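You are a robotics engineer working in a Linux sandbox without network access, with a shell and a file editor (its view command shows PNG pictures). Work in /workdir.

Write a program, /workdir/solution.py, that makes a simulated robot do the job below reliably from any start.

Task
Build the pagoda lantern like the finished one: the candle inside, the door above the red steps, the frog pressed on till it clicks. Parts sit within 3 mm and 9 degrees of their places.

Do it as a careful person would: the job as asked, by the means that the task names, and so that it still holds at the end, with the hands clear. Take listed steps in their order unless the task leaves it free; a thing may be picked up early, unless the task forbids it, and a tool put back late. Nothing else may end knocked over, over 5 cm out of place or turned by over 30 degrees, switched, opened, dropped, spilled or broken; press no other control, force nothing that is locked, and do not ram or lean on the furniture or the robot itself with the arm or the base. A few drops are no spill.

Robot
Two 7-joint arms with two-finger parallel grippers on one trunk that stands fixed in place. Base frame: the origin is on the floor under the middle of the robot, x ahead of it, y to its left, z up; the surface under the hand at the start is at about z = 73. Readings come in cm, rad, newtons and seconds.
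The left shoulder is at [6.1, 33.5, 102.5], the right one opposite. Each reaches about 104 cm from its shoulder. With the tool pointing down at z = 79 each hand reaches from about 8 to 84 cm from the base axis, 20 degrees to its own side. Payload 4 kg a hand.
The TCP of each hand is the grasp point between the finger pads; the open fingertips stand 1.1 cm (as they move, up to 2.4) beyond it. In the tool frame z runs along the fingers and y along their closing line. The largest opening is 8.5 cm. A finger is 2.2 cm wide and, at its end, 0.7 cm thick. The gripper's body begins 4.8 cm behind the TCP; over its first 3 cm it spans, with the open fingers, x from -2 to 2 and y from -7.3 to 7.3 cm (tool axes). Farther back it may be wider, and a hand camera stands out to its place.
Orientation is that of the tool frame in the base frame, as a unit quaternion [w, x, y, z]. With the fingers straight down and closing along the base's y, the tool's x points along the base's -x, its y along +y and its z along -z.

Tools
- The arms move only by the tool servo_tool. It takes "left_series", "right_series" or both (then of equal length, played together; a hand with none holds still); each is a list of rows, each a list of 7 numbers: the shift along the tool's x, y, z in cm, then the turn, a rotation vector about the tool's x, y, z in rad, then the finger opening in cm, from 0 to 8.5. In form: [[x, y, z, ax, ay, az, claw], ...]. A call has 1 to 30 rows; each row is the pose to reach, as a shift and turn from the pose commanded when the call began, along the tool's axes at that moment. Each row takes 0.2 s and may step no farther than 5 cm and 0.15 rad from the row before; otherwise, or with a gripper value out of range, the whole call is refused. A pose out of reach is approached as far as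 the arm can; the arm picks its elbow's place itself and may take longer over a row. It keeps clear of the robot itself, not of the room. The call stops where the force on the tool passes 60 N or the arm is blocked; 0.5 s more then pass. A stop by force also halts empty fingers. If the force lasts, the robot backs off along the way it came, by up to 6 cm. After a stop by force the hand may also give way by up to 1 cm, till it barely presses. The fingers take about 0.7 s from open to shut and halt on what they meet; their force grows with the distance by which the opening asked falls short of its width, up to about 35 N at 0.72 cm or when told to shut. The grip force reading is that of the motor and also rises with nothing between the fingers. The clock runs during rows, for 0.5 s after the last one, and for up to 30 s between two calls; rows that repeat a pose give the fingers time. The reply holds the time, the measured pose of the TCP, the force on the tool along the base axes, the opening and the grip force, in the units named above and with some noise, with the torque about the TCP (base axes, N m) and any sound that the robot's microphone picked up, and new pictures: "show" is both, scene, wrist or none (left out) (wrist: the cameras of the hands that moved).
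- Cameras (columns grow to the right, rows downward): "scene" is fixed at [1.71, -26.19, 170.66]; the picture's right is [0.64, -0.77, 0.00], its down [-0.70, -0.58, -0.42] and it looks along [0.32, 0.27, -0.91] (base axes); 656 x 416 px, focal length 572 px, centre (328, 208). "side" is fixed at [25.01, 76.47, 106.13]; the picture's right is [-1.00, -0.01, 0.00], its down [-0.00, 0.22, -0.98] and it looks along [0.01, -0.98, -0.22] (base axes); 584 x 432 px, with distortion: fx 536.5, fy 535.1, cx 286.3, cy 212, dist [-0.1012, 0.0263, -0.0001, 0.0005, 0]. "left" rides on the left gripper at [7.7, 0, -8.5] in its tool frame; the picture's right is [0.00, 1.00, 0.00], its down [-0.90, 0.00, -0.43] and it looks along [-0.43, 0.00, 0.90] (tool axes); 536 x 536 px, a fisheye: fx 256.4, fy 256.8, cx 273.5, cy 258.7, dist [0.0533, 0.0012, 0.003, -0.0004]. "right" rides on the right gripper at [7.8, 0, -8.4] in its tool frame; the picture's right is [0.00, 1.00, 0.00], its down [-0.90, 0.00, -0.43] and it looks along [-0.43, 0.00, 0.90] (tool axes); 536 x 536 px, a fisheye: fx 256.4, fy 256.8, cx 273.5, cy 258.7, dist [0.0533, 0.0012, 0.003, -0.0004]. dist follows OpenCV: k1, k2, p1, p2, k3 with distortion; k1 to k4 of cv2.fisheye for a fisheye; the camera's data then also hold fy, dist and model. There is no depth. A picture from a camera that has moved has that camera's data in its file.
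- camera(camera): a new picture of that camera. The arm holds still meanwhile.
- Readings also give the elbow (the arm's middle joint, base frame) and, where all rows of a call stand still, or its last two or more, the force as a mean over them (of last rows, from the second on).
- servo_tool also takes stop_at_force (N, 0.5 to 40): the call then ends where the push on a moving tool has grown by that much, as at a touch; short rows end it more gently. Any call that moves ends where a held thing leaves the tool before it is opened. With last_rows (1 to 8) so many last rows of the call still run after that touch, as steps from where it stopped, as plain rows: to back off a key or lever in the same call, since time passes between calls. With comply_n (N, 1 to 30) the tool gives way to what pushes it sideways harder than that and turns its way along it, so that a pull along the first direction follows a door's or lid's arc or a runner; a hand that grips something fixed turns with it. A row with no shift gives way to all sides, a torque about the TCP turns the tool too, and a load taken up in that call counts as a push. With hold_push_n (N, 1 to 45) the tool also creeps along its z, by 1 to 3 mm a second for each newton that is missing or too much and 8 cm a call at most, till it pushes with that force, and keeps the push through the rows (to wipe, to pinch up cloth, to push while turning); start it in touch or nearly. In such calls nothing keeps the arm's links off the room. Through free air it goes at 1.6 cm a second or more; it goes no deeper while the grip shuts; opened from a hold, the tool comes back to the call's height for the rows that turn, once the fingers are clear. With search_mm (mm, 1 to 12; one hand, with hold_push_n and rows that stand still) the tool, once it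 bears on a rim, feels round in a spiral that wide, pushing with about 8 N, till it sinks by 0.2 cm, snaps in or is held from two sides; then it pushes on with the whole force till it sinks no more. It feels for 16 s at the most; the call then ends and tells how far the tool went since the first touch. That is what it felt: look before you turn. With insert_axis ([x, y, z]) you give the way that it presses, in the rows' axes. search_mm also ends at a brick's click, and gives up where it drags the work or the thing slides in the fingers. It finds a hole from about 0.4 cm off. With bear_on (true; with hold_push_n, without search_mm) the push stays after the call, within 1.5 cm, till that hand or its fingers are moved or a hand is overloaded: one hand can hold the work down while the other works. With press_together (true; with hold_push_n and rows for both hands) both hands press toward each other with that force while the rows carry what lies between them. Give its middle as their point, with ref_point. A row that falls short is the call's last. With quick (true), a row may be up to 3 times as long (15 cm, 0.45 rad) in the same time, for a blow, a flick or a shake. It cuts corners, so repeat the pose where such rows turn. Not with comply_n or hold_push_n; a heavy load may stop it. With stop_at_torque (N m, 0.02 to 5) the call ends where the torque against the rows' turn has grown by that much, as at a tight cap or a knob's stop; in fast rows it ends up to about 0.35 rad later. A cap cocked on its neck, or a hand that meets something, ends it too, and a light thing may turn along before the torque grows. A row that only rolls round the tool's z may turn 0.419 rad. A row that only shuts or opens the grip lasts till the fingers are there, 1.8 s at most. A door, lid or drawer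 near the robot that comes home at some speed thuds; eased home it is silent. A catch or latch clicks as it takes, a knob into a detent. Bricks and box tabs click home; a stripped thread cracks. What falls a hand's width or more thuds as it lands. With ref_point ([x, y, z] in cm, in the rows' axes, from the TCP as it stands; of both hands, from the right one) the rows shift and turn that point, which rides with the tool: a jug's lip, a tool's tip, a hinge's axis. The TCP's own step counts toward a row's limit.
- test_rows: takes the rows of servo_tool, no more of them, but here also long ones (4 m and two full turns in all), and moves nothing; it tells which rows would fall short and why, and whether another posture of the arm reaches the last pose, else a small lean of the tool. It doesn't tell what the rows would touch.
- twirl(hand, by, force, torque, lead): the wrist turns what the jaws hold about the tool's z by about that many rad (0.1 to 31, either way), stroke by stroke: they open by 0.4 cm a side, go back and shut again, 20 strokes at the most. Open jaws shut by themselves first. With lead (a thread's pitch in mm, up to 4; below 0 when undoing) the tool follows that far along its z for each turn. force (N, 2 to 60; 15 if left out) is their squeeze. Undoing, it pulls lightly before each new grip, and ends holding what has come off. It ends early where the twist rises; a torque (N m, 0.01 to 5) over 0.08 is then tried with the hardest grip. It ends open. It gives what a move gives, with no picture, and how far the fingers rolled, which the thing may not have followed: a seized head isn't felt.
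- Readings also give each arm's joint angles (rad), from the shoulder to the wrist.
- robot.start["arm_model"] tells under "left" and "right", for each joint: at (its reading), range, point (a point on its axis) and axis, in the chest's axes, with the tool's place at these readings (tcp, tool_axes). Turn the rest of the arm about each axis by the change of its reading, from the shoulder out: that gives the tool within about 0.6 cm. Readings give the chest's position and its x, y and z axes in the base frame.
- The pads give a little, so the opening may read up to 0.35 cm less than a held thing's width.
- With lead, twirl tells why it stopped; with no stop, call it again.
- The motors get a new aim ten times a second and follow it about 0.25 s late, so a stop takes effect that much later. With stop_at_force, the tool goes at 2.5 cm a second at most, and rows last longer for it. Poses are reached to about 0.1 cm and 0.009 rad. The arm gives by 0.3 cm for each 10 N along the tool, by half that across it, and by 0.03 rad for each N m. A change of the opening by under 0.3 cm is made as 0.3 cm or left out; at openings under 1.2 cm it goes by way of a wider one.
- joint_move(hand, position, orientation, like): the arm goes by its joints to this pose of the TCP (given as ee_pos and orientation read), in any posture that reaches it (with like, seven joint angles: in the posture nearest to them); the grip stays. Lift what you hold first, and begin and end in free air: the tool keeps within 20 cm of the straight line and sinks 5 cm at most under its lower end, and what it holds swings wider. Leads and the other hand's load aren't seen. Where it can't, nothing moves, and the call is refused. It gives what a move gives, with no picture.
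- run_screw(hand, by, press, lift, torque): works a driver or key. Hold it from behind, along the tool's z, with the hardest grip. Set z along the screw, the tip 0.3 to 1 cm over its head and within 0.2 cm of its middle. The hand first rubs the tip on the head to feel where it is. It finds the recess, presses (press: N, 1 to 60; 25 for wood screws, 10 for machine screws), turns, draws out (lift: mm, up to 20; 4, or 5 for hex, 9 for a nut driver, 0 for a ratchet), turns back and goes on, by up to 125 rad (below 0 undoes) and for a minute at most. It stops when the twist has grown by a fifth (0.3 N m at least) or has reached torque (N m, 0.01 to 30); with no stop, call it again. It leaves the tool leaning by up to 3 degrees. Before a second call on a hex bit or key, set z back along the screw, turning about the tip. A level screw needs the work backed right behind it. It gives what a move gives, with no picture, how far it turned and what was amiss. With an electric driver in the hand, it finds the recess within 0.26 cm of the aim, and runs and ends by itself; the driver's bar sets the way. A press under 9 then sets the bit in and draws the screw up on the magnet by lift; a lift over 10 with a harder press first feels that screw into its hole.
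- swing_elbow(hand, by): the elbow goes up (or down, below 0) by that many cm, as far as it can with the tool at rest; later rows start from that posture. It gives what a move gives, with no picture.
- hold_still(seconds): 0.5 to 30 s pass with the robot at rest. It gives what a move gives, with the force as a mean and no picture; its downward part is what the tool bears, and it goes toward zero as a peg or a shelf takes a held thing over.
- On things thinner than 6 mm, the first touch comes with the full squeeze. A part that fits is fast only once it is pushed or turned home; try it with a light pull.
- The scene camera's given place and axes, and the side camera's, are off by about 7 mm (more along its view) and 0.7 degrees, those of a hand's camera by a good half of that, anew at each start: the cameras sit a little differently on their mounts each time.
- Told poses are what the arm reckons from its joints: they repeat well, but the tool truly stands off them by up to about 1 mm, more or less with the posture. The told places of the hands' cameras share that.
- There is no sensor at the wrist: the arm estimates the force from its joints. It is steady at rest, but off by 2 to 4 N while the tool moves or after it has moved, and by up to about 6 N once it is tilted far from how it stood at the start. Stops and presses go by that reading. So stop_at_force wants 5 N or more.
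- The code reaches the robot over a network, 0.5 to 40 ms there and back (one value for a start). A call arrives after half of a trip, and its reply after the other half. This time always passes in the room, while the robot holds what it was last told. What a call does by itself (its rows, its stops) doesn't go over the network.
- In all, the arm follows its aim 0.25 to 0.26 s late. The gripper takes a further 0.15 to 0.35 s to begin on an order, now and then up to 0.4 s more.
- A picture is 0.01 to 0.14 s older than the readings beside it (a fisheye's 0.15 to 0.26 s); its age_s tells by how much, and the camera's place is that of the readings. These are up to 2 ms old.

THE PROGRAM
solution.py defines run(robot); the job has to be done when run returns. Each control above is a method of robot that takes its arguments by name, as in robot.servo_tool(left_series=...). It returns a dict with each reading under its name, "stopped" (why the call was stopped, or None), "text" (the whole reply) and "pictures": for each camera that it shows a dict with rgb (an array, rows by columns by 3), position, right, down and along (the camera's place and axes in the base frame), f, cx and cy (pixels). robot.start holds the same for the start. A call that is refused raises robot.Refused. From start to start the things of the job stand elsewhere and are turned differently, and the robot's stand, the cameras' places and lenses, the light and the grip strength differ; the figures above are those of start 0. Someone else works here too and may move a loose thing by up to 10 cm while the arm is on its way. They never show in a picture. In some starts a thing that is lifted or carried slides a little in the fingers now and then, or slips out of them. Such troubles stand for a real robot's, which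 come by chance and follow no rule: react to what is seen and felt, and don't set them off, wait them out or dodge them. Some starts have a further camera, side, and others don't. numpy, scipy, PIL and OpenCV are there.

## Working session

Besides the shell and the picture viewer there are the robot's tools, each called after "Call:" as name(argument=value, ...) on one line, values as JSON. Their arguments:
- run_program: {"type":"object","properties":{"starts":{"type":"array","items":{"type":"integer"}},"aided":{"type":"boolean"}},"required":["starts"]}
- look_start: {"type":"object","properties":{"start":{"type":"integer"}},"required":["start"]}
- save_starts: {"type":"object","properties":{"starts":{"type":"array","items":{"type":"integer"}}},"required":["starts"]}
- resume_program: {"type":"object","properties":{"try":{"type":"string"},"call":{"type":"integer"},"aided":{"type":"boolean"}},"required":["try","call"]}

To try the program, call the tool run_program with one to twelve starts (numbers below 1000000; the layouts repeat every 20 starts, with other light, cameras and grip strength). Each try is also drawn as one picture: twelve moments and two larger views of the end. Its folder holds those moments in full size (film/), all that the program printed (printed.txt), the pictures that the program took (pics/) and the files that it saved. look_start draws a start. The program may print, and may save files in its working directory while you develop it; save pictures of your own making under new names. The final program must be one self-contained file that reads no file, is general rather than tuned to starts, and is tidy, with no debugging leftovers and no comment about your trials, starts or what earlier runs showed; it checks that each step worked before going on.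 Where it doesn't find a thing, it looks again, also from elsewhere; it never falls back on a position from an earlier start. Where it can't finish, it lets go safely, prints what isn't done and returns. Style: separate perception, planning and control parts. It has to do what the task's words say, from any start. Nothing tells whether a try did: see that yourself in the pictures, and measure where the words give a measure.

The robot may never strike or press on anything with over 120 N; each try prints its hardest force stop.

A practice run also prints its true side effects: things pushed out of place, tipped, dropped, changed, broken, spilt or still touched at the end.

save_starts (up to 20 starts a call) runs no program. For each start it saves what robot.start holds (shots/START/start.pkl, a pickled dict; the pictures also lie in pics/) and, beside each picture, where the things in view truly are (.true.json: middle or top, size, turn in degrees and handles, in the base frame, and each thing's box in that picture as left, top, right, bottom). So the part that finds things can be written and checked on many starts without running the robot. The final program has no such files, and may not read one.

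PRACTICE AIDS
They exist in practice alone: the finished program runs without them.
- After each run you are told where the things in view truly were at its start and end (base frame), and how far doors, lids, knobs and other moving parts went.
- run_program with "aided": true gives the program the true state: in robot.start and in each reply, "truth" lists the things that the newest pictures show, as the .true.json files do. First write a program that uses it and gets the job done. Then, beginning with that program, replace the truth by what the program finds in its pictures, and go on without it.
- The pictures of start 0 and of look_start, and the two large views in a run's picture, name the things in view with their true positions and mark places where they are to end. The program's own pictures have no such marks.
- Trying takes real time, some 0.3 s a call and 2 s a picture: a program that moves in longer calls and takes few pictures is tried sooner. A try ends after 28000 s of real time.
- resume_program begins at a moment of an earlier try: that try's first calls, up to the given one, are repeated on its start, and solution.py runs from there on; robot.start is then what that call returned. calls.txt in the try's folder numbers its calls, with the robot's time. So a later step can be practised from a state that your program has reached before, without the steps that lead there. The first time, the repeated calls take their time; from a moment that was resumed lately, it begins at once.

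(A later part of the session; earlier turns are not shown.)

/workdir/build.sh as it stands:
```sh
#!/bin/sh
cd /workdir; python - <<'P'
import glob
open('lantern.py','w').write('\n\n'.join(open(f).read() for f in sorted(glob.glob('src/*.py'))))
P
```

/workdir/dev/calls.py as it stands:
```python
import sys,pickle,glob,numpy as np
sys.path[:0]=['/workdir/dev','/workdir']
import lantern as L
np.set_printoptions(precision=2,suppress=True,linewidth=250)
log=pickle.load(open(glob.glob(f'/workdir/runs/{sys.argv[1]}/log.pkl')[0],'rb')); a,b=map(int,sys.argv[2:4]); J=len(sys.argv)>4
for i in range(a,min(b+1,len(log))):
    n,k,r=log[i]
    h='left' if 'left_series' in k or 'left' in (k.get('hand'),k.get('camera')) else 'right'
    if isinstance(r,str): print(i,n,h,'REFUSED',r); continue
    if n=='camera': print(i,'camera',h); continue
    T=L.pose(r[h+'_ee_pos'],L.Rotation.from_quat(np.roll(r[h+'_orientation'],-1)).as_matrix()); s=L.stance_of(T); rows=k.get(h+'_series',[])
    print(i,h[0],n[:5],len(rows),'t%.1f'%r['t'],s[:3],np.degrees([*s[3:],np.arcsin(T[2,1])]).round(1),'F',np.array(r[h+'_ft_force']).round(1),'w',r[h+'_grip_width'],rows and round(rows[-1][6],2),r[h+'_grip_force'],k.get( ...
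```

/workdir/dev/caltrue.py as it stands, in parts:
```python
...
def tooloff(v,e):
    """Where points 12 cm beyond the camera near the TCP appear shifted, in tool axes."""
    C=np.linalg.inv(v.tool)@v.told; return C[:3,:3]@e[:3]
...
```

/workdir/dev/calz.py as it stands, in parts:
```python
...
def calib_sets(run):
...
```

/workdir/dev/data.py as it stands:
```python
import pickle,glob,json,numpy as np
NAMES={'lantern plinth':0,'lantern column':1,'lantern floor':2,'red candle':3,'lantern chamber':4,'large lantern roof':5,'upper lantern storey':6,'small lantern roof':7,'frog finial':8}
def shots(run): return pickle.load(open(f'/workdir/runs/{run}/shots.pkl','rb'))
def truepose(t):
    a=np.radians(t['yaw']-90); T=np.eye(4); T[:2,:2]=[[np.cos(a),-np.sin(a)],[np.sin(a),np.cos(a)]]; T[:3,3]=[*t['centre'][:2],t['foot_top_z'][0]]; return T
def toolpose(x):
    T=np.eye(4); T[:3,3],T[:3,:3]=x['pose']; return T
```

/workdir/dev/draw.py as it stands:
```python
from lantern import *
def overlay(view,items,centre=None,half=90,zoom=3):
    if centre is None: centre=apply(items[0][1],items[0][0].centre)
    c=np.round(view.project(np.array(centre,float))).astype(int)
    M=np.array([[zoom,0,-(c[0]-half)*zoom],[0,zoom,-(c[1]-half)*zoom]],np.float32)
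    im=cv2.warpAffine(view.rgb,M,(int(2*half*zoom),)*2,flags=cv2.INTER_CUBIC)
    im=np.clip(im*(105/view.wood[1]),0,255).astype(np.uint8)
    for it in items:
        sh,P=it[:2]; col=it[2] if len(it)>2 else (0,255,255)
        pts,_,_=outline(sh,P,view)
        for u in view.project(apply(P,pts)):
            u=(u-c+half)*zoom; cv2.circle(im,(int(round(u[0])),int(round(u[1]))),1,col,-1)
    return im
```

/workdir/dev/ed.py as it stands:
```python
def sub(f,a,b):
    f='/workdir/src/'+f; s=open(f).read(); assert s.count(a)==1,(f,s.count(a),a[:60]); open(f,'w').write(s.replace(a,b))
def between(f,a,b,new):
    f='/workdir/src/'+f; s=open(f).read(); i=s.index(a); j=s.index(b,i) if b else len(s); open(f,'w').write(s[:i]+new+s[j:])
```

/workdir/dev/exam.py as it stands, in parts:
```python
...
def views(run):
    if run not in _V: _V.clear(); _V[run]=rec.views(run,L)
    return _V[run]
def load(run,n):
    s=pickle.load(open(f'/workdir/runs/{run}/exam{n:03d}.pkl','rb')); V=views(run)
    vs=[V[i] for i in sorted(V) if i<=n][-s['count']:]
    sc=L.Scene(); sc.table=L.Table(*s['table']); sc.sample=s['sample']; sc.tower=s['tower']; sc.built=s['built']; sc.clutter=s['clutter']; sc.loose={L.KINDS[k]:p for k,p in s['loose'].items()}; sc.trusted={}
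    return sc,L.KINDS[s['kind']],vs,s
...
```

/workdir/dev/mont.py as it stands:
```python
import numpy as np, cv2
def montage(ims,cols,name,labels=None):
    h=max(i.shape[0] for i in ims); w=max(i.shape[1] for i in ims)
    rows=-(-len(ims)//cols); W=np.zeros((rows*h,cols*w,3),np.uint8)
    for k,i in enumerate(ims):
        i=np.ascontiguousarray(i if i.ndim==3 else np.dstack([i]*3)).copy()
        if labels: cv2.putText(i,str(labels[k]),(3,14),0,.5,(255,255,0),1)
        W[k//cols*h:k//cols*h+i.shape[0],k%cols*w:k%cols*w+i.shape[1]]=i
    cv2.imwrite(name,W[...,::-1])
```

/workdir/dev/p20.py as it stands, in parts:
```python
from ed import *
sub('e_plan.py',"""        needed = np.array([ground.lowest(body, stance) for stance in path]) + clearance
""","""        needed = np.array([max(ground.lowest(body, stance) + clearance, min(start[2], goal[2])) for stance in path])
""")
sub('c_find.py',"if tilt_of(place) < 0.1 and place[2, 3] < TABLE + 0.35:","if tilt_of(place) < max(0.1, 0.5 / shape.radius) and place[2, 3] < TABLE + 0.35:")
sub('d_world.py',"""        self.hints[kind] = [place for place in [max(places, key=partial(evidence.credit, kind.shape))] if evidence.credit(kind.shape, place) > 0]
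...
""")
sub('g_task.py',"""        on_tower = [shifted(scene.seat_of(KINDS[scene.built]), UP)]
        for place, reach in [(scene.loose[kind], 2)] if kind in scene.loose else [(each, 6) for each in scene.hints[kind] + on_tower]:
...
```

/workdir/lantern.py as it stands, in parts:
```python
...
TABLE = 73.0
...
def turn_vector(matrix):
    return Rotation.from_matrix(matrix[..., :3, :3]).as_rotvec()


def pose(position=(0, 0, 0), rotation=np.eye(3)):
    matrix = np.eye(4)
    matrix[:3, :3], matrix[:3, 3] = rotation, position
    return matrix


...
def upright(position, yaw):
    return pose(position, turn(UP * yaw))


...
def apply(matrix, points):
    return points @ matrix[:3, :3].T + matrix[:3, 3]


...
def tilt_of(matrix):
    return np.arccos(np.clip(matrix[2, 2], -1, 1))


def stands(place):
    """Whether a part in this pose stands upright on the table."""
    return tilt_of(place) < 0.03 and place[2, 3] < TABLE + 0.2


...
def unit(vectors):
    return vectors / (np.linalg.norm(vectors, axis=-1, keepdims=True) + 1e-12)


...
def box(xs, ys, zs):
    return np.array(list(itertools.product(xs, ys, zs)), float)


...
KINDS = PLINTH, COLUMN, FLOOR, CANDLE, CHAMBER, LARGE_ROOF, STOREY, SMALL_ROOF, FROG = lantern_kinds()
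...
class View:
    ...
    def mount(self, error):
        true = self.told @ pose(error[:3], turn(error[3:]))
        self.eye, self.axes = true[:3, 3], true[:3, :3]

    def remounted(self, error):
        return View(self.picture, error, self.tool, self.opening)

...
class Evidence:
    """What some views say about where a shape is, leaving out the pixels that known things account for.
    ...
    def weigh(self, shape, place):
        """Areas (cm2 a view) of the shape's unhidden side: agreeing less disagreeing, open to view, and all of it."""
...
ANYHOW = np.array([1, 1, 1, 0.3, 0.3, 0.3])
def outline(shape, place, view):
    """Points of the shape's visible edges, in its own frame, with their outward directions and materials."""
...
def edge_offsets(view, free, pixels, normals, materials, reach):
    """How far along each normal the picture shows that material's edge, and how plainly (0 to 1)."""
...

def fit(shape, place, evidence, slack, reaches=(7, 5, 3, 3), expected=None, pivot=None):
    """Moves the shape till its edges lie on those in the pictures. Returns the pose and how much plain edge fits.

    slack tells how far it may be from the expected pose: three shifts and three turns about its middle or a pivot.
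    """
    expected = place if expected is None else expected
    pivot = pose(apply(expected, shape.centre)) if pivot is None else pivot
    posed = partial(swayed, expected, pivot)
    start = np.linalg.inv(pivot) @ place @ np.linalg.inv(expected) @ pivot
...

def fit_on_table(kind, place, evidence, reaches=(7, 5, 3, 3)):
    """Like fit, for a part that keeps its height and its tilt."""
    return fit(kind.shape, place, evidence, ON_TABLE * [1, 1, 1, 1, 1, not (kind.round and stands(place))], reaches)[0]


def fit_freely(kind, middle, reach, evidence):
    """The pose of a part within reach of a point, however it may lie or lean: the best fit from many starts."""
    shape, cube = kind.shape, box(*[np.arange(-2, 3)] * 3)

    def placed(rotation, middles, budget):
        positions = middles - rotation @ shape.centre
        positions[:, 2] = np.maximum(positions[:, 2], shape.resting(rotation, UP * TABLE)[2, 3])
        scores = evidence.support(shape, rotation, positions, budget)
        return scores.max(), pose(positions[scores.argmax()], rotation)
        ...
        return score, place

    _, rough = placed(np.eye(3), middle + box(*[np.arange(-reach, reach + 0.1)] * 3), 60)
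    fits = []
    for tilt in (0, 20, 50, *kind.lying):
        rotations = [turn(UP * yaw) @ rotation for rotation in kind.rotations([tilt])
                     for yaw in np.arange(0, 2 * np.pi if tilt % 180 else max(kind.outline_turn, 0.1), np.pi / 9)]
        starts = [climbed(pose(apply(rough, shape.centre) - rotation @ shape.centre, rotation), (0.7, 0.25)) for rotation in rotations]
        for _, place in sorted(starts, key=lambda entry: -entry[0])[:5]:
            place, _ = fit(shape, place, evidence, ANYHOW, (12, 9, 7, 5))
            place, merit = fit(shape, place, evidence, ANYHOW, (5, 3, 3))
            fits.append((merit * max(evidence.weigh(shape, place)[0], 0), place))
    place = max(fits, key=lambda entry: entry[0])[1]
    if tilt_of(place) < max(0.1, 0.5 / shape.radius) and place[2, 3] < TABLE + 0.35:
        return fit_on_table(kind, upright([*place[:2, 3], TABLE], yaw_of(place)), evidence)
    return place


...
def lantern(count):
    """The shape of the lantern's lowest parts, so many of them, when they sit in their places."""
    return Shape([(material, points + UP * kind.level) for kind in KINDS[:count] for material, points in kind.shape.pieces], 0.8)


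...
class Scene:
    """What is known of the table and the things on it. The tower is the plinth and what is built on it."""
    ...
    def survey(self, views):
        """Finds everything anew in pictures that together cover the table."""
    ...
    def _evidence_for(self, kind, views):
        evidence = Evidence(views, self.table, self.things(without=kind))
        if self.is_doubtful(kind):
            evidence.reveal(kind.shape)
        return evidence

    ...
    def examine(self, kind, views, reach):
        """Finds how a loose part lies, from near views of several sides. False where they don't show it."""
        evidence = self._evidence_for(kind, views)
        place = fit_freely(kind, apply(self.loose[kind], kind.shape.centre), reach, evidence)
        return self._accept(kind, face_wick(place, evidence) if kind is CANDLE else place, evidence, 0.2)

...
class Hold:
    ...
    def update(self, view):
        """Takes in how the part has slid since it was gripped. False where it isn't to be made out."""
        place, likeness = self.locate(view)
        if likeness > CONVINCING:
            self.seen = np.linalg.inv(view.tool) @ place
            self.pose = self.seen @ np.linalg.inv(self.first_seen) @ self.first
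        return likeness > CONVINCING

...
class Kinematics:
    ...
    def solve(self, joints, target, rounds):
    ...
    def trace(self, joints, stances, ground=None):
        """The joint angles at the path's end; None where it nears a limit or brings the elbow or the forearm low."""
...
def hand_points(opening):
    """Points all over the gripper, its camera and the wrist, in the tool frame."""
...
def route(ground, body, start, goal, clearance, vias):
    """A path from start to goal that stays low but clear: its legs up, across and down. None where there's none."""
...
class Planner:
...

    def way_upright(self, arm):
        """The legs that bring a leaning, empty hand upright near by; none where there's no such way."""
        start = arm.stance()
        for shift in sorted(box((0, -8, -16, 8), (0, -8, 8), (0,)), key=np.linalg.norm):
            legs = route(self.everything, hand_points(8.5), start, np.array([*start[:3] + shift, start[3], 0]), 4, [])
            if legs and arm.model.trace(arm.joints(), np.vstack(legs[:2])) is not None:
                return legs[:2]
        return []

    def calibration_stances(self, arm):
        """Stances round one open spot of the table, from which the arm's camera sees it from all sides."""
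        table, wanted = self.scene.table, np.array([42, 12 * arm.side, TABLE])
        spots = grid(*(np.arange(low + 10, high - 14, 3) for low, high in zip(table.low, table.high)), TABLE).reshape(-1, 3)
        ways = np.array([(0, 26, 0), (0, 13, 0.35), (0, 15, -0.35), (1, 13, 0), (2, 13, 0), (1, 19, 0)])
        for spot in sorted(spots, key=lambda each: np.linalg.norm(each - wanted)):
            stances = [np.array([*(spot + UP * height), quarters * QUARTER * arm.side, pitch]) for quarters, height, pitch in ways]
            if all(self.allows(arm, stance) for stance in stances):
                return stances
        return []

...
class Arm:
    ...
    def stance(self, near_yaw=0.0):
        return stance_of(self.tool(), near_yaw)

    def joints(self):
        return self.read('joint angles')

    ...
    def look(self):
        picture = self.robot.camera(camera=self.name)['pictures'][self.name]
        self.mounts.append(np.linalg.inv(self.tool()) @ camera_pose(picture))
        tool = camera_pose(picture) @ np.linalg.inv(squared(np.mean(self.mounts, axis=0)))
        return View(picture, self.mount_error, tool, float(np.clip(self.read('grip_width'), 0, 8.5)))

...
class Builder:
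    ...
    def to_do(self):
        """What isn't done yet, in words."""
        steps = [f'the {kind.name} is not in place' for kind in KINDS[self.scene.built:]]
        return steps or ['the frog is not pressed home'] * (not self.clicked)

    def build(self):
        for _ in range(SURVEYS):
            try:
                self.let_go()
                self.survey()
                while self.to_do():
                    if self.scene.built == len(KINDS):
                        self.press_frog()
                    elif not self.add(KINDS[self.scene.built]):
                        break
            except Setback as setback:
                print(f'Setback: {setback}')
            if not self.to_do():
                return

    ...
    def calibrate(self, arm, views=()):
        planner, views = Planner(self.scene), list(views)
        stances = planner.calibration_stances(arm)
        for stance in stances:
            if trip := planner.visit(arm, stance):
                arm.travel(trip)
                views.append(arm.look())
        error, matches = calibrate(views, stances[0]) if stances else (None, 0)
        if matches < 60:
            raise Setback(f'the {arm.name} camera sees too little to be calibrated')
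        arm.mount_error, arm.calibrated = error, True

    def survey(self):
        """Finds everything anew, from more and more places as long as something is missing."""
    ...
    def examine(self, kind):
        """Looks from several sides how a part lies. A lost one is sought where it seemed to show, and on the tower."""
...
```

```bash
cd /workdir/dev && cp ../lantern.py lantern_v21.py && cat > p21.py <<'E'
from ed import *
between('c_find.py','def fit(shape, place','def fit_on_table','''def edge_rows(shape, place, view, free, reach, project, change):
    """A row for each point of the outline: how it moves with each number of change, how far off its edge is and how plain."""
    points, outward, materials = outline(shape, place, view)
    if not len(points):
        return np.zeros((0, len(change) + 2))
    moved = [project(change + 1e-3 * axis, view, points) for axis in np.eye(len(change))]
    pixels = project(change, view, points)
    normals = unit(project(change, view, points + 0.02 * outward) - pixels)
    slopes = [((each - pixels) * normals).sum(1) * 1e3 for each in moved]
    return np.column_stack([*slopes, *edge_offsets(view, free, pixels, normals, materials, reach)])


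def fit_rows(rows, change, slack, reach):
    """The change that brings the most points onto their edges, held back by its slack; and how much plain edge then fits."""
    slopes, offsets, plain, step = rows[:, :-2], rows[:, -2], rows[:, -1], np.zeros(len(change))
    for scale in (reach, reach / 2, reach / 3, reach / 3):
        weights = 0.15 * plain / (1 + ((offsets - slopes @ step) / scale) ** 2)
        step = np.linalg.solve(slopes.T * weights @ slopes + np.diag(slack ** -2.0), slopes.T * weights @ offsets - change / slack ** 2)
    return change + step, plain @ np.exp(-(offsets - slopes @ step) ** 2 / 2)


def fit(shape, place, evidence, slack, reaches=(7, 5, 3, 3), expected=None, pivot=None):
    """Moves the shape till its edges lie on those in the pictures. Returns the pose and how much plain edge fits.

    slack tells how far it may be from the expected pose: three shifts and three turns about its middle or a pivot.
    """
    expected = place if expected is None else expected
    pivot = pose(apply(expected, shape.centre)) if pivot is None else pivot
    posed = partial(swayed, expected, pivot)

    def project(change, view, points):
        return view.project(apply(posed(change), points))

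    start = np.linalg.inv(pivot) @ place @ np.linalg.inv(expected) @ pivot
    change, merit = np.r_[start[:3, 3], turn_vector(start)], 0.0
    for reach in reaches:
        rows = [edge_rows(shape, posed(change), view, free, reach, project, change) for view, free in zip(evidence.views, evidence.free)]
        change, merit = fit_rows(np.vstack(rows), change, np.maximum(slack, 1e-4), reach)
    return posed(change), merit


def trim_mount(error, views, things, table):
    """A camera's mount error, corrected till things of known size that rest on the table fit all its views at once."""
    def posed(k, change):
        x, y, yaw = change[6:].reshape(-1, 3)[k]
        return upright((x, y, 0), 0) @ things[k][1] @ upright((0, 0, 0), yaw)

    def project(k, change, view, points):
        view.mount(error + change[:6])
        return view.project(apply(posed(k, change), points))

    frees = [Evidence(views, table, things[:k] + things[k + 1:]).free for k in range(len(things))]
    slack = np.r_[np.repeat([0.1, 0.003], 3), np.tile([1, 1, 0.1], len(things))]
    change = np.zeros(len(slack))
    for reach in (9, 6, 4, 3):
        rows = [edge_rows(shape, posed(k, change), view, free, reach, partial(project, k), change)
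                for k, (shape, _) in enumerate(things) for view, free in zip(views, frees[k])]
        change, _ = fit_rows(np.vstack(rows), change, slack, reach)
    return error + change[:6]


''')
sub('g_task.py',"""        arm.mount_error, arm.calibrated = error, True
""","""        standing = [(shape, place) for shape, place in self.scene.things() if stands(place)]
        arm.mount_error, arm.calibrated = trim_mount(error, views, standing, self.scene.table), True
""")
sub('c_find.py',"and place[2, 3] < TABLE + 0.35:","and place[2, 3] < TABLE + 0.7:")
between('e_plan.py','    def way_upright','    def calibration_stances','''    def way_upright(self, arm):
        """The legs that bring a leaning, empty hand upright near by, within the joints' margins where that can be."""
        start, ways = arm.stance(), []
        for shift in sorted(box((0, -8, -16, 8), (0, -8, 8), (0,)), key=np.linalg.norm):
            if legs := route(self.everything, hand_points(8.5), start, np.array([*start[:3] + shift, start[3], 0]), 4, []):
                ways.append(legs[:2])
        easy = (legs for legs in ways if arm.model.trace(arm.joints(), np.vstack(legs)) is not None)
        return next(itertools.chain(easy, ways), [])

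''')
E
python p21.py && cd .. && ./build.sh && cat > dev/trimtest.py <<'E'
import sys,glob,pickle,time; sys.path[:0]=['/workdir','/workdir/dev']
import lantern as L, rec, numpy as np
from calz import calib_sets
from caltrue import tooloff
TM=pickle.load(open('/workdir/dev/truemounts.pkl','rb'))
for run in sorted(sum((glob.glob('/workdir/runs/'+g) for g in sys.argv[1:]),[])):
    run=run.split('/')[-1]; M=pickle.load(open(f'/workdir/runs/{run}/mounts.pkl','rb'))
    for n,h,vs,spot in calib_sets(run):
        if h=='right':
            sc=L.Scene(); sc.survey([v.remounted(np.zeros(6)) for v in vs[:3]]); th=[t for t in sc.things() if L.stands(t[1])]
        else:
            from data import NAMES,truepose
            T={}
            for v in vs: T.update(v.truth)
            th=[(L.KINDS[NAMES[n]].shape,truepose(t)) for n,t in T.items() if n in NAMES and t['tilt']<2 and t['centre'][2]<77 and NAMES[n]]
            th+=[(L.lantern(9),truepose(T['finished pagoda lantern']))]*('finished pagoda lantern' in T)
        t=time.process_time(); e=L.trim_mount(M[h],vs,th,sc.table); t=time.process_time()-t
        a,b=M[h]-TM[run,h],e-TM[run,h]
        print(run,h[0],len(th),'before',tooloff(vs[0],a),np.degrees(a[3:]),'after',tooloff(vs[0],b),np.degrees(b[3:]),round(t,1),flush=True)
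E
(python dev/trimtest.py '021_*' '019_*' > /tmp/a.txt & python dev/trimtest.py '020_*' '015_*' > /tmp/b.txt; wait; cat /tmp/a.txt /tmp/b.txt)
```

```text
019_start100 r 10 before [0.06 0.08 0.03] [-0.17 -0.14  0.08] after [ 0.05  0.07 -0.03] [-0.12 -0.13  0.12] 9.2
019_start101 r 10 before [-0.02 -0.06  0.15] [ 0.13  0.14 -0.06] after [-0.05 -0.02  0.02] [ 0.09  0.08 -0.1 ] 8.0
019_start108 r 10 before [ 0.06  0.01 -0.03] [-0.13  0.03  0.08] after [ 0.05  0.01 -0.04] [-0.11  0.01  0.06] 8.6
019_start108 l 5 before [-0.11 -0.04  0.04] [0.15 0.1  0.14] after [-0.01 -0.05 -0.07] [0.12 0.13 0.02] 4.2
019_start109 r 10 before [ 0.02  0.07 -0.14] [-0.1  -0.09 -0.03] after [ 0.06  0.05 -0.05] [-0.13 -0.02 -0.01] 8.7
019_start113 r 10 before [-0.01 -0.06 -0.02] [0.05 0.08 0.01] after [-0.02 -0.03 -0.03] [ 0.03  0.02 -0.06] 7.5
019_start116 r 10 before [ 0.01  0.04 -0.16] [-0.01 -0.02 -0.14] after [ 0.01 -0.01  0.01] [-0.    0.05 -0.08] 7.0
021_start201 r 10 before [-0.03 -0.03 -0.09] [-0.01  0.   -0.07] after [-0.06 -0.01 -0.01] [ 0.09 -0.04 -0.08] 6.4
021_start203 r 10 before [0.01 0.04 0.14] [-0.03 -0.06 -0.06] after [-0.01  0.04  0.01] [-0.07 -0.06 -0.02] 6.7
021_start204 r 10 before [-0.08 -0.13 -0.03] [ 0.23  0.23 -0.09] after [-0.04 -0.1  -0.06] [ 0.18  0.22 -0.1 ] 8.1
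021_start207 r 10 before [ 0.02 -0.1  -0.1 ] [ 0.2   0.31 -0.2 ] after [ 0.03 -0.11 -0.08] [ 0.17  0.32 -0.16] 7.2
021_start207 l 4 before [ 0.01 -0.01  0.18] [-0.03  0.14 -0.55] after [0.   0.   0.06] [-0.06  0.11 -0.5 ] 2.5
021_start208 r 10 before [-0.13 -0.09  0.01] [ 0.21  0.19 -0.15] after [-0.09 -0.07  0.02] [ 0.19  0.12 -0.13] 6.7
021_start208 l 5 before [ 0.03 -0.01  0.1 ] [-0.12  0.02  0.08] after [ 0.04  0.01 -0.01] [-0.13 -0.05 -0.01] 3.3
021_start216 r 10 before [ 0.15  0.16 -0.38] [-0.51 -0.34  0.13] after [ 0.16  0.14 -0.04] [-0.34 -0.3   0.18] 7.1
015_start42 r 10 before [-0.06  0.06  0.06] [-0.   -0.08 -0.  ] after [-0.05  0.07  0.01] [-0.02 -0.14  0.07] 8.8
015_start43 r 10 before [ 0.13 -0.06 -0.07] [-0.06  0.16  0.06] after [ 0.07 -0.07 -0.03] [0.03 0.17 0.04] 8.4
015_start48 r 10 before [ 0.01 -0.02 -0.06] [ 0.01  0.08 -0.03] after [-0.01 -0.01 -0.01] [ 0.03  0.02 -0.03] 9.6
015_start48 l 5 before [ 0.08 -0.02  0.04] [-0.26  0.05 -0.05] after [ 0.06 -0.    0.02] [-0.18 -0.02 -0.11] 4.1
015_start49 r 10 before [-0.03 -0.03 -0.02] [ 0.04  0.1  -0.01] after [ 0.05 -0.02 -0.01] [-0.04  0.08  0.01] 8.2
015_start56 r 10 before [ 0.08 -0.03 -0.  ] [-0.16  0.06 -0.  ] after [ 0.04  0.02 -0.  ] [-0.1  -0.05 -0.02] 7.0
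015_start64 r 10 before [-0.11 -0.12  0.01] [ 0.3   0.07 -0.06] after [-0.06 -0.13 -0.04] [ 0.23  0.14 -0.04] 6.6
020_start201 r 10 before [-0.   -0.03  0.01] [-0.01  0.   -0.05] after [-0.06 -0.    0.01] [ 0.07 -0.07 -0.08] 6.4
020_start202 r 10 before [-0.08  0.1   0.08] [ 0.02 -0.13  0.03] after [0.02 0.11 0.02] [-0.13 -0.13  0.08] 7.4
020_start203 r 10 before [ 0.11 -0.03 -0.03] [-0.17  0.11 -0.1 ] after [ 0.01  0.   -0.02] [-0.07  0.02 -0.07] 7.0
020_start204 r 10 before [-0.05 -0.09 -0.05] [ 0.14  0.17 -0.09] after [-0.03 -0.08 -0.05] [ 0.17  0.2  -0.08] 7.7
020_start205 r 10 before [ 0.03 -0.02 -0.05] [-0.1   0.15 -0.  ] after [0.04 0.01 0.01] [-0.08  0.07  0.05] 7.4
020_start206 r 10 before [-0.04 -0.04 -0.03] [0.03 0.07 0.03] after [ 0.01 -0.02  0.  ] [ 0.02 -0.    0.05] 6.8
020_start207 r 10 before [-0.   -0.11 -0.08] [ 0.22  0.25 -0.21] after [ 0.05 -0.12 -0.05] [ 0.16  0.32 -0.11] 6.6
020_start207 l 4 before [-0.15  0.04  0.19] [ 0.09 -0.03 -0.2 ] after [-0.1   0.09  0.08] [ 0.08 -0.06 -0.18] 2.5
020_start216 r 10 before [ 0.16  0.1  -0.26] [-0.43 -0.18  0.01] after [ 0.11  0.09 -0.02] [-0.26 -0.19  0.05] 6.9
```

```bash
cd /workdir && sed -n '/^ 76/,/^15[0-9]/p' runs/021_start208/log.txt | head -40; echo ...; sed -n '/^27[0-9]/,/^36[0-9]/p' runs/021_start208/log.txt | head -50; echo; head -42 runs/021_start204/log.txt
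```

```text
 76 HOOK drop candle [57.  -6.9 81.3 -0.1  0.6]
 78 Setback: dropped
 79 Setback: the right arm falls short of its aim
 88 survey 3 built 3 missing [] tipped []
105 EXAMINE candle 4 True err [-0.09 -0.02  0.  ] 0 tilt 0
105 plan candle ('right', '', array([28., -8.]), array([-13.,   0.]), 4.9, 0) 
108   refine candle True err [0.09 0.04 0.  ] 0 tilt 0
113 Setback: the fingers did not close on the candle as they should
121 survey 3 built 3 missing [] tipped []
138 EXAMINE candle 4 True err [-0.15  0.01  0.  ] 0 tilt 0
138 plan candle ('right', '', array([-12.,  -8.]), array([-2.,  0.]), 4.9, 0) 
141   refine candle True err [-0.04 -0.06  0.  ] 0 tilt 0
147   hold moved [-0.1   0.07 -0.  ] [ 0. -0. -0.] bias [-0.02  0.01  0.03]
149   slid True [ 0.02 -0.01 -0.03] [-0.1 -0.1  0. ]
149   tower True [64.49  3.01] -104.2 err [-0.01  0.01  0.  ] 0 tilt 0
152   slid True [-0.01 -0.   -0.01] [ 0.  0. -0.]
...
272   refine storey True err [-0.05 -0.04 -0.  ] -1 tilt 0
279   hold moved [ 0.01  0.02 -0.  ] [-0.  -0.  -0.3] bias [ 0.08  0.   -0.07]
280 Setback: stopped in row 10 (right hand): the held thing left the tool; the commanded pose is now the measured one
289 survey 3 built 6 missing [] tipped []
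295   joint_move [ 0.07  0.41 -0.85  1.3   0.31  1.56 -1.87] [ 0.18  0.4  -0.76  1.03  0.28  1.8  -1.81]
300   joint_move [ 0.07  0.41 -0.85  1.3   0.31  1.56  2.75] [ 0.11  0.43 -0.9   1.03  0.34  1.82  2.75]
303 EXAMINE storey 4 True cerr [-0.04  0.52  0.45] tilt 0 true 90 z 74.6
303 plan storey ('right', '', array([ -0., -16.]), array([-14.,  -0.]), 5.0, 0) 
305   refine storey True cerr [0.09 0.5  0.45] tilt 0 true 90 z 74.6
309 Setback: the fingers did not close on the storey as they should
319 survey 3 built 6 missing [] tipped []
325   joint_move [ 0.07  0.41 -0.85  1.3   0.31  1.56 -1.88] [ 0.17  0.4  -0.76  1.03  0.28  1.8  -1.82]
330   joint_move [ 0.07  0.41 -0.85  1.3   0.31  1.56  2.75] [ 0.11  0.43 -0.91  1.02  0.35  1.82  2.74]
333 EXAMINE storey 4 True cerr [-0.06  0.12 -0.11] tilt 91 true 90 z 74.6
333 plan storey ('right', '', array([-85.,  30.]), array([  0., -70.]), 5.0, 21) 
336   refine storey True cerr [-0.15  0.06 -0.11] tilt 91 true 90 z 74.6
336 Standing the storey on an open spot.
343   push 5 True gap -17.75 [ 0.7 -0.7  0.6] 
344   push 6 True gap -17.75 [ 0.3 -1.   0. ] 
355 survey 3 built 6 missing [] tipped []
367 EXAMINE storey 4 True err [-0.05  0.04 -0.  ] 0 tilt 0

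  0 HOOK frog off 12.000000000000002
 11 survey 3 built 1 missing [] tipped []
 26 calib [-0.2   0.51  0.52] [ 0.2   0.13 -0.12] 1749
 26 survey 3 built 1 missing [] tipped []
 30   tower True [56.45 -2.95] -87.7 err [0.05 0.15 0.  ] 0 tilt 0
 30 plan column ('right', '', array([391.,   0.]), array([-28.,  -0.]), 6.0, 0) 
 35   refine column True err [-0.09  0.1   0.  ] -1 tilt 0
 41   hold moved [0.02 0.12 0.  ] [ 0.  -0.  -0.4] bias [ 0.  0. -0.]
 43   slid True [-0.01 -0.   -0.01] [-0.   0.1  0.1]
 43   tower False [56.45 -2.95] -87.7 err [-6.45  5.05  0.  ] 1 tilt 0
 43 Setback: the tower is no longer in its place
 46   push 5 True gap -2.63 [ 2.6 -0.6  2.8] 
 47   push 6 True gap -2.63 [ 2.5 -0.6  1.3] 
 57 survey 3 built 1 missing [] tipped []
 59   tower True [62.8  -7.82] -88.8 err [-0.1   0.18  0.  ] 0 tilt 0
 71 EXAMINE column 4 True err [-0.09  0.09 -0.  ] 0 tilt 0
 71 plan column ('right', '', array([2., 0.]), array([-1., -0.]), 6.0, 0) 
 74   refine column True err [-0.07  0.12 -0.  ] 0 tilt 0
 81   hold moved [-0.01  0.13  0.  ] [-0.  -0.  -0.2] bias [-0. -0.  0.]
 83   slid False [-0.  0.  0.] [ 0. -0. -0.]
 83 Setback: the column has shifted too much in the fingers
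 86   push 5 True gap -0.72 [2.5 0.3 3.3] 
 87   push 6 True gap -0.72 [1.5 1.1 2. ] 
 97 survey 3 built 1 missing [] tipped []
 99   tower True [62.82 -7.83] -88.7 err [-0.08  0.17  0.  ] 0 tilt 0
111 EXAMINE column 4 True err [-0.11  0.07 -0.  ] 1 tilt 0
111 plan column ('right', '', array([ 6., -0.]), array([-5.,  0.]), 6.0, 0) 
114   refine column True err [-0.09  0.07 -0.  ] -1 tilt 0
120   hold moved [0.01 0.07 0.  ] [-0.  -0.  -0.3] bias [-0.  0.  0.]
122   slid True [ 0.   -0.   -0.01] [-0.   0.1  0. ]
122   tower True [62.84 -7.84] -88.8 err [-0.06  0.16  0.  ] 0 tilt 0
125   slid True [-0.05  0.   -0.5 ] [ 0.   0.9 -0.1]
125   tower True [62.85 -7.81] -88.9 err [-0.05  0.19  0.  ] 0 tilt 0
127   push 5 True gap 0.01 [ 2.  -1.6  2.2] 
128   push 6 True gap 0.00 [ 0.5 -2.2  2.8] 
131   tower True [62.85 -7.88] -88.8 err [-0.05  0.12  0.  ] 0 tilt 0
131   top True err [-0.05  0.02  0.  ] 0 tilt 0
131 The column is in place.
131 plan floor ('right', '', array([22., -0.]), array([-21.,   0.]), 7.6, 0) 
133   refine floor True err [-0.05  0.08  0.  ] 0 tilt 0
142   hold moved [0.02 0.04 0.  ] [-0.  -0.   0.1] bias [ 0. -0.  0.]
145 HOOK drop floor [47.  -4.3 80.5  0.2  0.6]
```

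```bash
cd /workdir && python dev/calls.py 021_start208 107 116; python dev/exam.py 021_start208:303 021_start208:333 021_start216:105
```

```text
107 r servo 11 t167.6 [53.73 -6.03 82.51] [27.8 -8.1 -0.2] F [ 1.3  1.2 -1.6] w 4.92 4.9 0.1    
108 camera right
109 r servo 2 t168.9 [53.84 -5.93 81.46] [27.8 -8.1 -0.1] F [ 1.   0.1 -0.1] w 4.92 4.9 0.0    
110 camera right
111 r servo 5 t171.8 [53.85 -6.02 76.44] [27.8 -8.1 -0.2] F [ 0.7 -0.3 -0.4] w 4.92 4.9 0.0 6   
112 r servo 2 t172.7 [53.86 -5.94 76.49] [27.4 -8.   0.2] F [ 0.8 -0.5 -1.1] w 4.92 4.9 0.0    
113 r servo 1 t173.8 [53.89 -5.96 76.5 ] [27.4 -8.   0.2] F [ 1.1 -0.6 -1.2] w 2.32 2.3 0.0    
114 r servo 3 t174.9 [53.92 -5.94 82.57] [27.4 -8.   0.2] F [ 1.3  0.1 -1.3] w 2.32 2.3 0.1    
115 r servo 9 t177.3 [ 53.97  -5.96 110.05] [27.4 -7.8 -0. ] F [ 0.7  0.1 -0.6] w 2.32 2.3 0.0    
116 r servo 9 t179.6 [ 44.95 -23.97 108.03] [-15.1 -15.    0. ] F [1.1 0.3 0.5] w 8.53 8.5 0.1    
021_start208:303 storey True [-0.04  0.52  0.45] 0 90 [53.9, 19.0, 74.6] 3.3
021_start208:333 storey True [-0.06  0.12 -0.11] 91 90 [53.9, 19.4, 74.6] 2.9
021_start216:105 column True [ 0.14 -0.15  0.05] 0 0 [42.2, -21.0, 75.7] 2.8
```

View /workdir/pics/m.png

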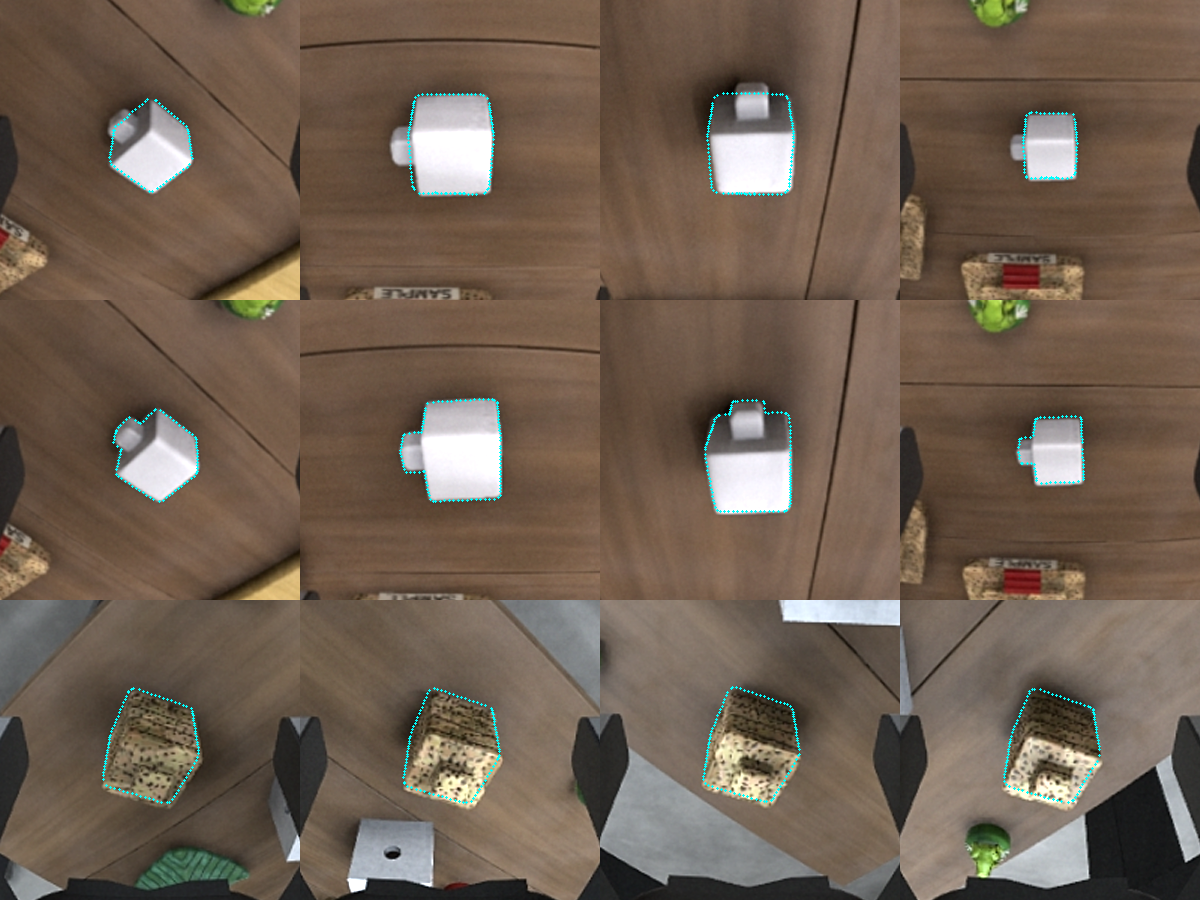

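```bash
cd /workdir && cat > /tmp/q.py <<'E'
import sys; sys.path[:0]=['/workdir','/workdir/dev']
import lantern as L, numpy as np, exam, pickle
V=exam.views('021_start208')
for i in sorted(V):
    if 100<i<142 and 'red candle' in V[i].truth: print(i,V[i].truth['red candle']['centre'],V[i].truth['red candle']['tilt'])
sc,k,vs,s=exam.load('021_start208',303)
ev=sc._evidence_for(k,vs); f=L.fit; n=[0]
def g(shape,place,e,slack,reaches=(7,5,3,3),*a):
    r=f(shape,place,e,slack,reaches,*a)
    if reaches==(5,3,3): print(round(np.degrees(L.tilt_of(r[0]))),r[0][:3,2].round(1),L.apply(r[0],shape.centre).round(1),round(r[1]),e.weigh(shape,r[0]).round(1),round(r[1]*e.weigh(shape,r[0])[0]))
    return r
L.fit=g; sc.examine(k,vs,2)
E
python /tmp/q.py
```

```text
102 [54.0, -5.9, 74.2] 0
105 [54.0, -5.9, 74.2] 0
108 [54.0, -5.9, 74.2] 0
110 [54.0, -5.9, 74.2] 0
117 [60.9, -9.9, 74.2] 0
119 [60.9, -9.9, 74.2] 0
121 [60.9, -9.9, 74.2] 0
126 [60.9, -9.9, 74.2] 0
131 [60.9, -9.9, 74.2] 0
135 [60.9, -9.9, 74.2] 0
138 [60.9, -9.9, 74.2] 0
141 [60.9, -9.9, 74.2] 0
3 [-0.1 -0.   1. ] [53.8 19.5 75.1] 204 [11.5 11.9 11.9] 2351
3 [-0. -0.  1.] [53.8 19.5 75.1] 206 [11.6 12.1 12.1] 2403
3 [-0. -0.  1.] [53.8 19.5 75.1] 205 [11.6 12.1 12.1] 2382
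3 [-0. -0.  1.] [53.8 19.5 75.1] 205 [11.6 12.1 12.1] 2382
3 [-0. -0.  1.] [53.8 19.5 75.1] 204 [11.5 12.  12. ] 2355
3 [-0. -0.  1.] [53.8 19.5 75.1] 204 [11.5 12.  12. ] 2354
3 [-0. -0.  1.] [53.8 19.5 75.1] 206 [11.6 12.1 12.1] 2393
19 [0.1 0.3 0.9] [54.  19.7 74.9] 140 [11.8 13.3 13.3] 1644
3 [-0.1 -0.   1. ] [53.8 19.5 75.1] 204 [11.5 11.9 11.9] 2351
3 [-0. -0.  1.] [53.8 19.5 75.1] 205 [11.6 12.1 12.1] 2385
30 [0.2 0.5 0.9] [54.  19.6 75. ] 120 [11.9 13.6 13.6] 1430
2 [-0.  0.  1.] [53.8 19.5 75.2] 207 [11.6 12.  12. ] 2401
38 [0.4 0.5 0.8] [54.1 19.6 75. ] 118 [11.6 13.6 13.6] 1374
49 [-0.5  0.5  0.7] [53.6 19.6 75. ] 114 [11.1 12.8 12.8] 1269
53 [0.5 0.6 0.6] [54.2 19.5 74.8] 99 [11.  12.5 12.5] 1088
95 [ 1.   0.1 -0.1] [54.3 19.6 74.7] 163 [11.8 13.1 13.1] 1921
87 [1.  0.  0.1] [54.3 19.5 74.6] 178 [12.  13.2 13.2] 2142
81 [0.5 0.9 0.1] [53.7 19.5 75. ] 92 [10.5 12.9 12.9] 958
71 [0.7 0.7 0.3] [53.9 19.4 75. ] 100 [10.8 12.2 12.2] 1077
96 [ 0.   1.  -0.1] [53.8 20.  74.6] 193 [11.4 13.2 13.2] 2211
134 [-0.4  0.6 -0.7] [53.5 19.6 74.6] 134 [11.7 13.4 13.4] 1569
137 [-0.3  0.6 -0.7] [53.6 19.6 74.5] 125 [11.7 13.3 13.3] 1465
134 [-0.4  0.6 -0.7] [53.5 19.6 74.6] 134 [11.8 13.4 13.4] 1571
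176 [ 0.1 -0.  -1. ] [53.9 19.5 74.1] 190 [12.2 12.7 12.7] 2309
123 [ 0.4 -0.7 -0.6] [53.9 19.1 74.6] 131 [11.5 13.5 13.5] 1502
```

```bash
cd /workdir/dev && cat > p22.py <<'E'
from ed import *
between('c_find.py',"        for _, place in sorted(starts, key=lambda entry: -entry[0])[:5]:","    place = max(fits, key=lambda entry: entry[0])[1]","""        for place in distinct([place for _, place in sorted(starts, key=lambda entry: -entry[0])], 0.6)[:7]:
            place, _ = fit(shape, place, evidence, ANYHOW, (12, 9, 7, 5))
            place, merit = fit(shape, place, evidence, ANYHOW, (5, 3, 3))
            fits.append((merit * max(evidence.weigh(shape, place)[0], 0), place))
""")
sub('c_find.py',"def fit_freely(",'''def distinct(places, angle):
    """The poses that are turned by more than that angle against all earlier ones kept."""
    kept = []
    for place in places:
        if all(np.linalg.norm(turn_vector(np.linalg.inv(other) @ place)) > angle for other in kept):
            kept.append(place)
    return kept


def fit_freely(''')
sub('g_task.py',"""                    views.append(arm.look())
            scene.survey(views)
""","""                    views.append(arm.look())
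            if not views:
                continue
            scene.survey(views)
""")
sub('g_task.py',"""            except Setback as setback:
                print(f'Setback: {setback}')
            if not self.to_do():""","""            except (Setback, ValueError, cv2.error) as setback:     # the latter two: pictures that admit no fit
                print(f'Setback: {setback}')
            if not self.to_do():""")
E
python p22.py && cd .. && ./build.sh && cat > dev/examall.py <<'E'
import sys,glob,re,time; sys.path[:0]=['/workdir','/workdir/dev']
import lantern as L, numpy as np, exam
tot=bad=0
for run in sorted(sum((glob.glob('/workdir/runs/'+g) for g in sys.argv[1:]),[])):
    fs=sorted(glob.glob(run+'/exam*.pkl')); run=run.split('/')[-1]
    if run=='021_start216': fs=fs[:3]
    for f in fs:
        n=int(f[-7:-4])
        try: sc,k,vs,s=exam.load(run,n)
        except Exception as e: print(run,n,'load',e); continue
        t=s['truth'].get(exam.TN[s['kind']]); t0=time.process_time(); ok=sc.examine(k,vs,s['reach']); P=sc.loose[k]; d=L.apply(P,k.shape.centre)-t['centre']; tl=np.degrees(L.tilt_of(P)); tot+=1
        wrong=abs(tl-t['tilt'])>14 or np.linalg.norm(d)>(0.5 if t['tilt']<3 else 1.6)
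        if wrong or not ok: bad+=1; print(f'{run}:{n}',k.name,ok,d.round(1),round(tl),t['tilt'],t['centre'],s['reach'],round(time.process_time()-t0,1),flush=True)
print(tot,bad)
E
export OMP_NUM_THREADS=1 OPENBLAS_NUM_THREADS=1; (timeout 570 python dev/examall.py '021_*' '019_*' '015_*' > /tmp/a.txt & timeout 570 python dev/examall.py '020_*' > /tmp/b.txt; wait; cat /tmp/a.txt /tmp/b.txt)
```

```text
35 0
020_start205:61 column True [-18.5  12.1  -1.1] 45 0 [43.0, 9.4, 75.7] 2 3.4
020_start205:97 column True [-18.2  12.2  -1.3] 81 0 [43.0, 9.4, 75.7] 2 3.3
020_start206:340 frog False [  0.9 -16.6  26. ] 0 120 [50.9, 5.7, 74.2] 6 3.9
020_start206:381 frog False [  0.9 -16.6  26. ] 0 120 [50.9, 5.7, 74.2] 6 3.9
020_start206:422 frog False [  0.9 -16.6  26. ] 0 120 [50.9, 5.7, 74.2] 6 3.8
020_start206:463 frog False [  0.9 -16.6  26. ] 0 120 [50.9, 5.7, 74.2] 6 3.8
020_start206:504 frog False [  0.9 -16.6  26. ] 0 120 [50.9, 5.7, 74.2] 6 3.9
020_start206:545 frog False [  0.9 -16.6  26. ] 0 120 [50.9, 5.7, 74.2] 6 3.8
020_start206:586 frog False [  0.9 -16.6  26. ] 0 120 [50.9, 5.7, 74.2] 6 3.9
020_start206:627 frog False [  0.9 -16.5  26. ] 0 120 [50.9, 5.7, 74.2] 6 3.9
020_start206:668 frog False [  0.9 -16.6  26. ] 0 120 [50.9, 5.7, 74.2] 6 3.9
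020_start206:709 frog False [  0.9 -16.6  26. ] 0 120 [50.9, 5.7, 74.2] 6 3.9
020_start206:750 frog False [  0.9 -16.6  26. ] 0 120 [50.9, 5.7, 74.2] 6 3.9
020_start206:791 frog False [  0.9 -16.6  26. ] 0 120 [50.9, 5.7, 74.2] 6 3.9
020_start206:832 frog False [  0.9 -16.6  26. ] 0 120 [50.9, 5.7, 74.2] 6 3.9
020_start206:873 frog False [  0.9 -16.6  26. ] 0 120 [50.9, 5.7, 74.2] 6 3.9
020_start206:914 frog False [  0.9 -16.6  26. ] 0 120 [50.9, 5.7, 74.2] 6 3.9
020_start207:204 large roof True [-1.  -1.7  0.1] 145 144 [51.3, 9.1, 75.2] 2 5.7
57 18
```

```bash
cd /workdir && echo '{}' > dev/hooks.json && cat > dev/judge.py <<'E'
"""Reads the 'truly, at the end' lines pasted on stdin or stored in a run's folder."""
import sys,re,glob,os
print([os.listdir(d) for d in glob.glob('/workdir/runs/021_start201')][0][:20])
E
python dev/judge.py
```

```text
['log.txt', 'film', 'exam275.pkl', 'calls.txt', 'mounts.pkl', 'solution.py', 'exam173.pkl', 'exam229.pkl', 'exam061.pkl', 'printed.txt', 'pics', 'log.pkl', 'film.png']
```

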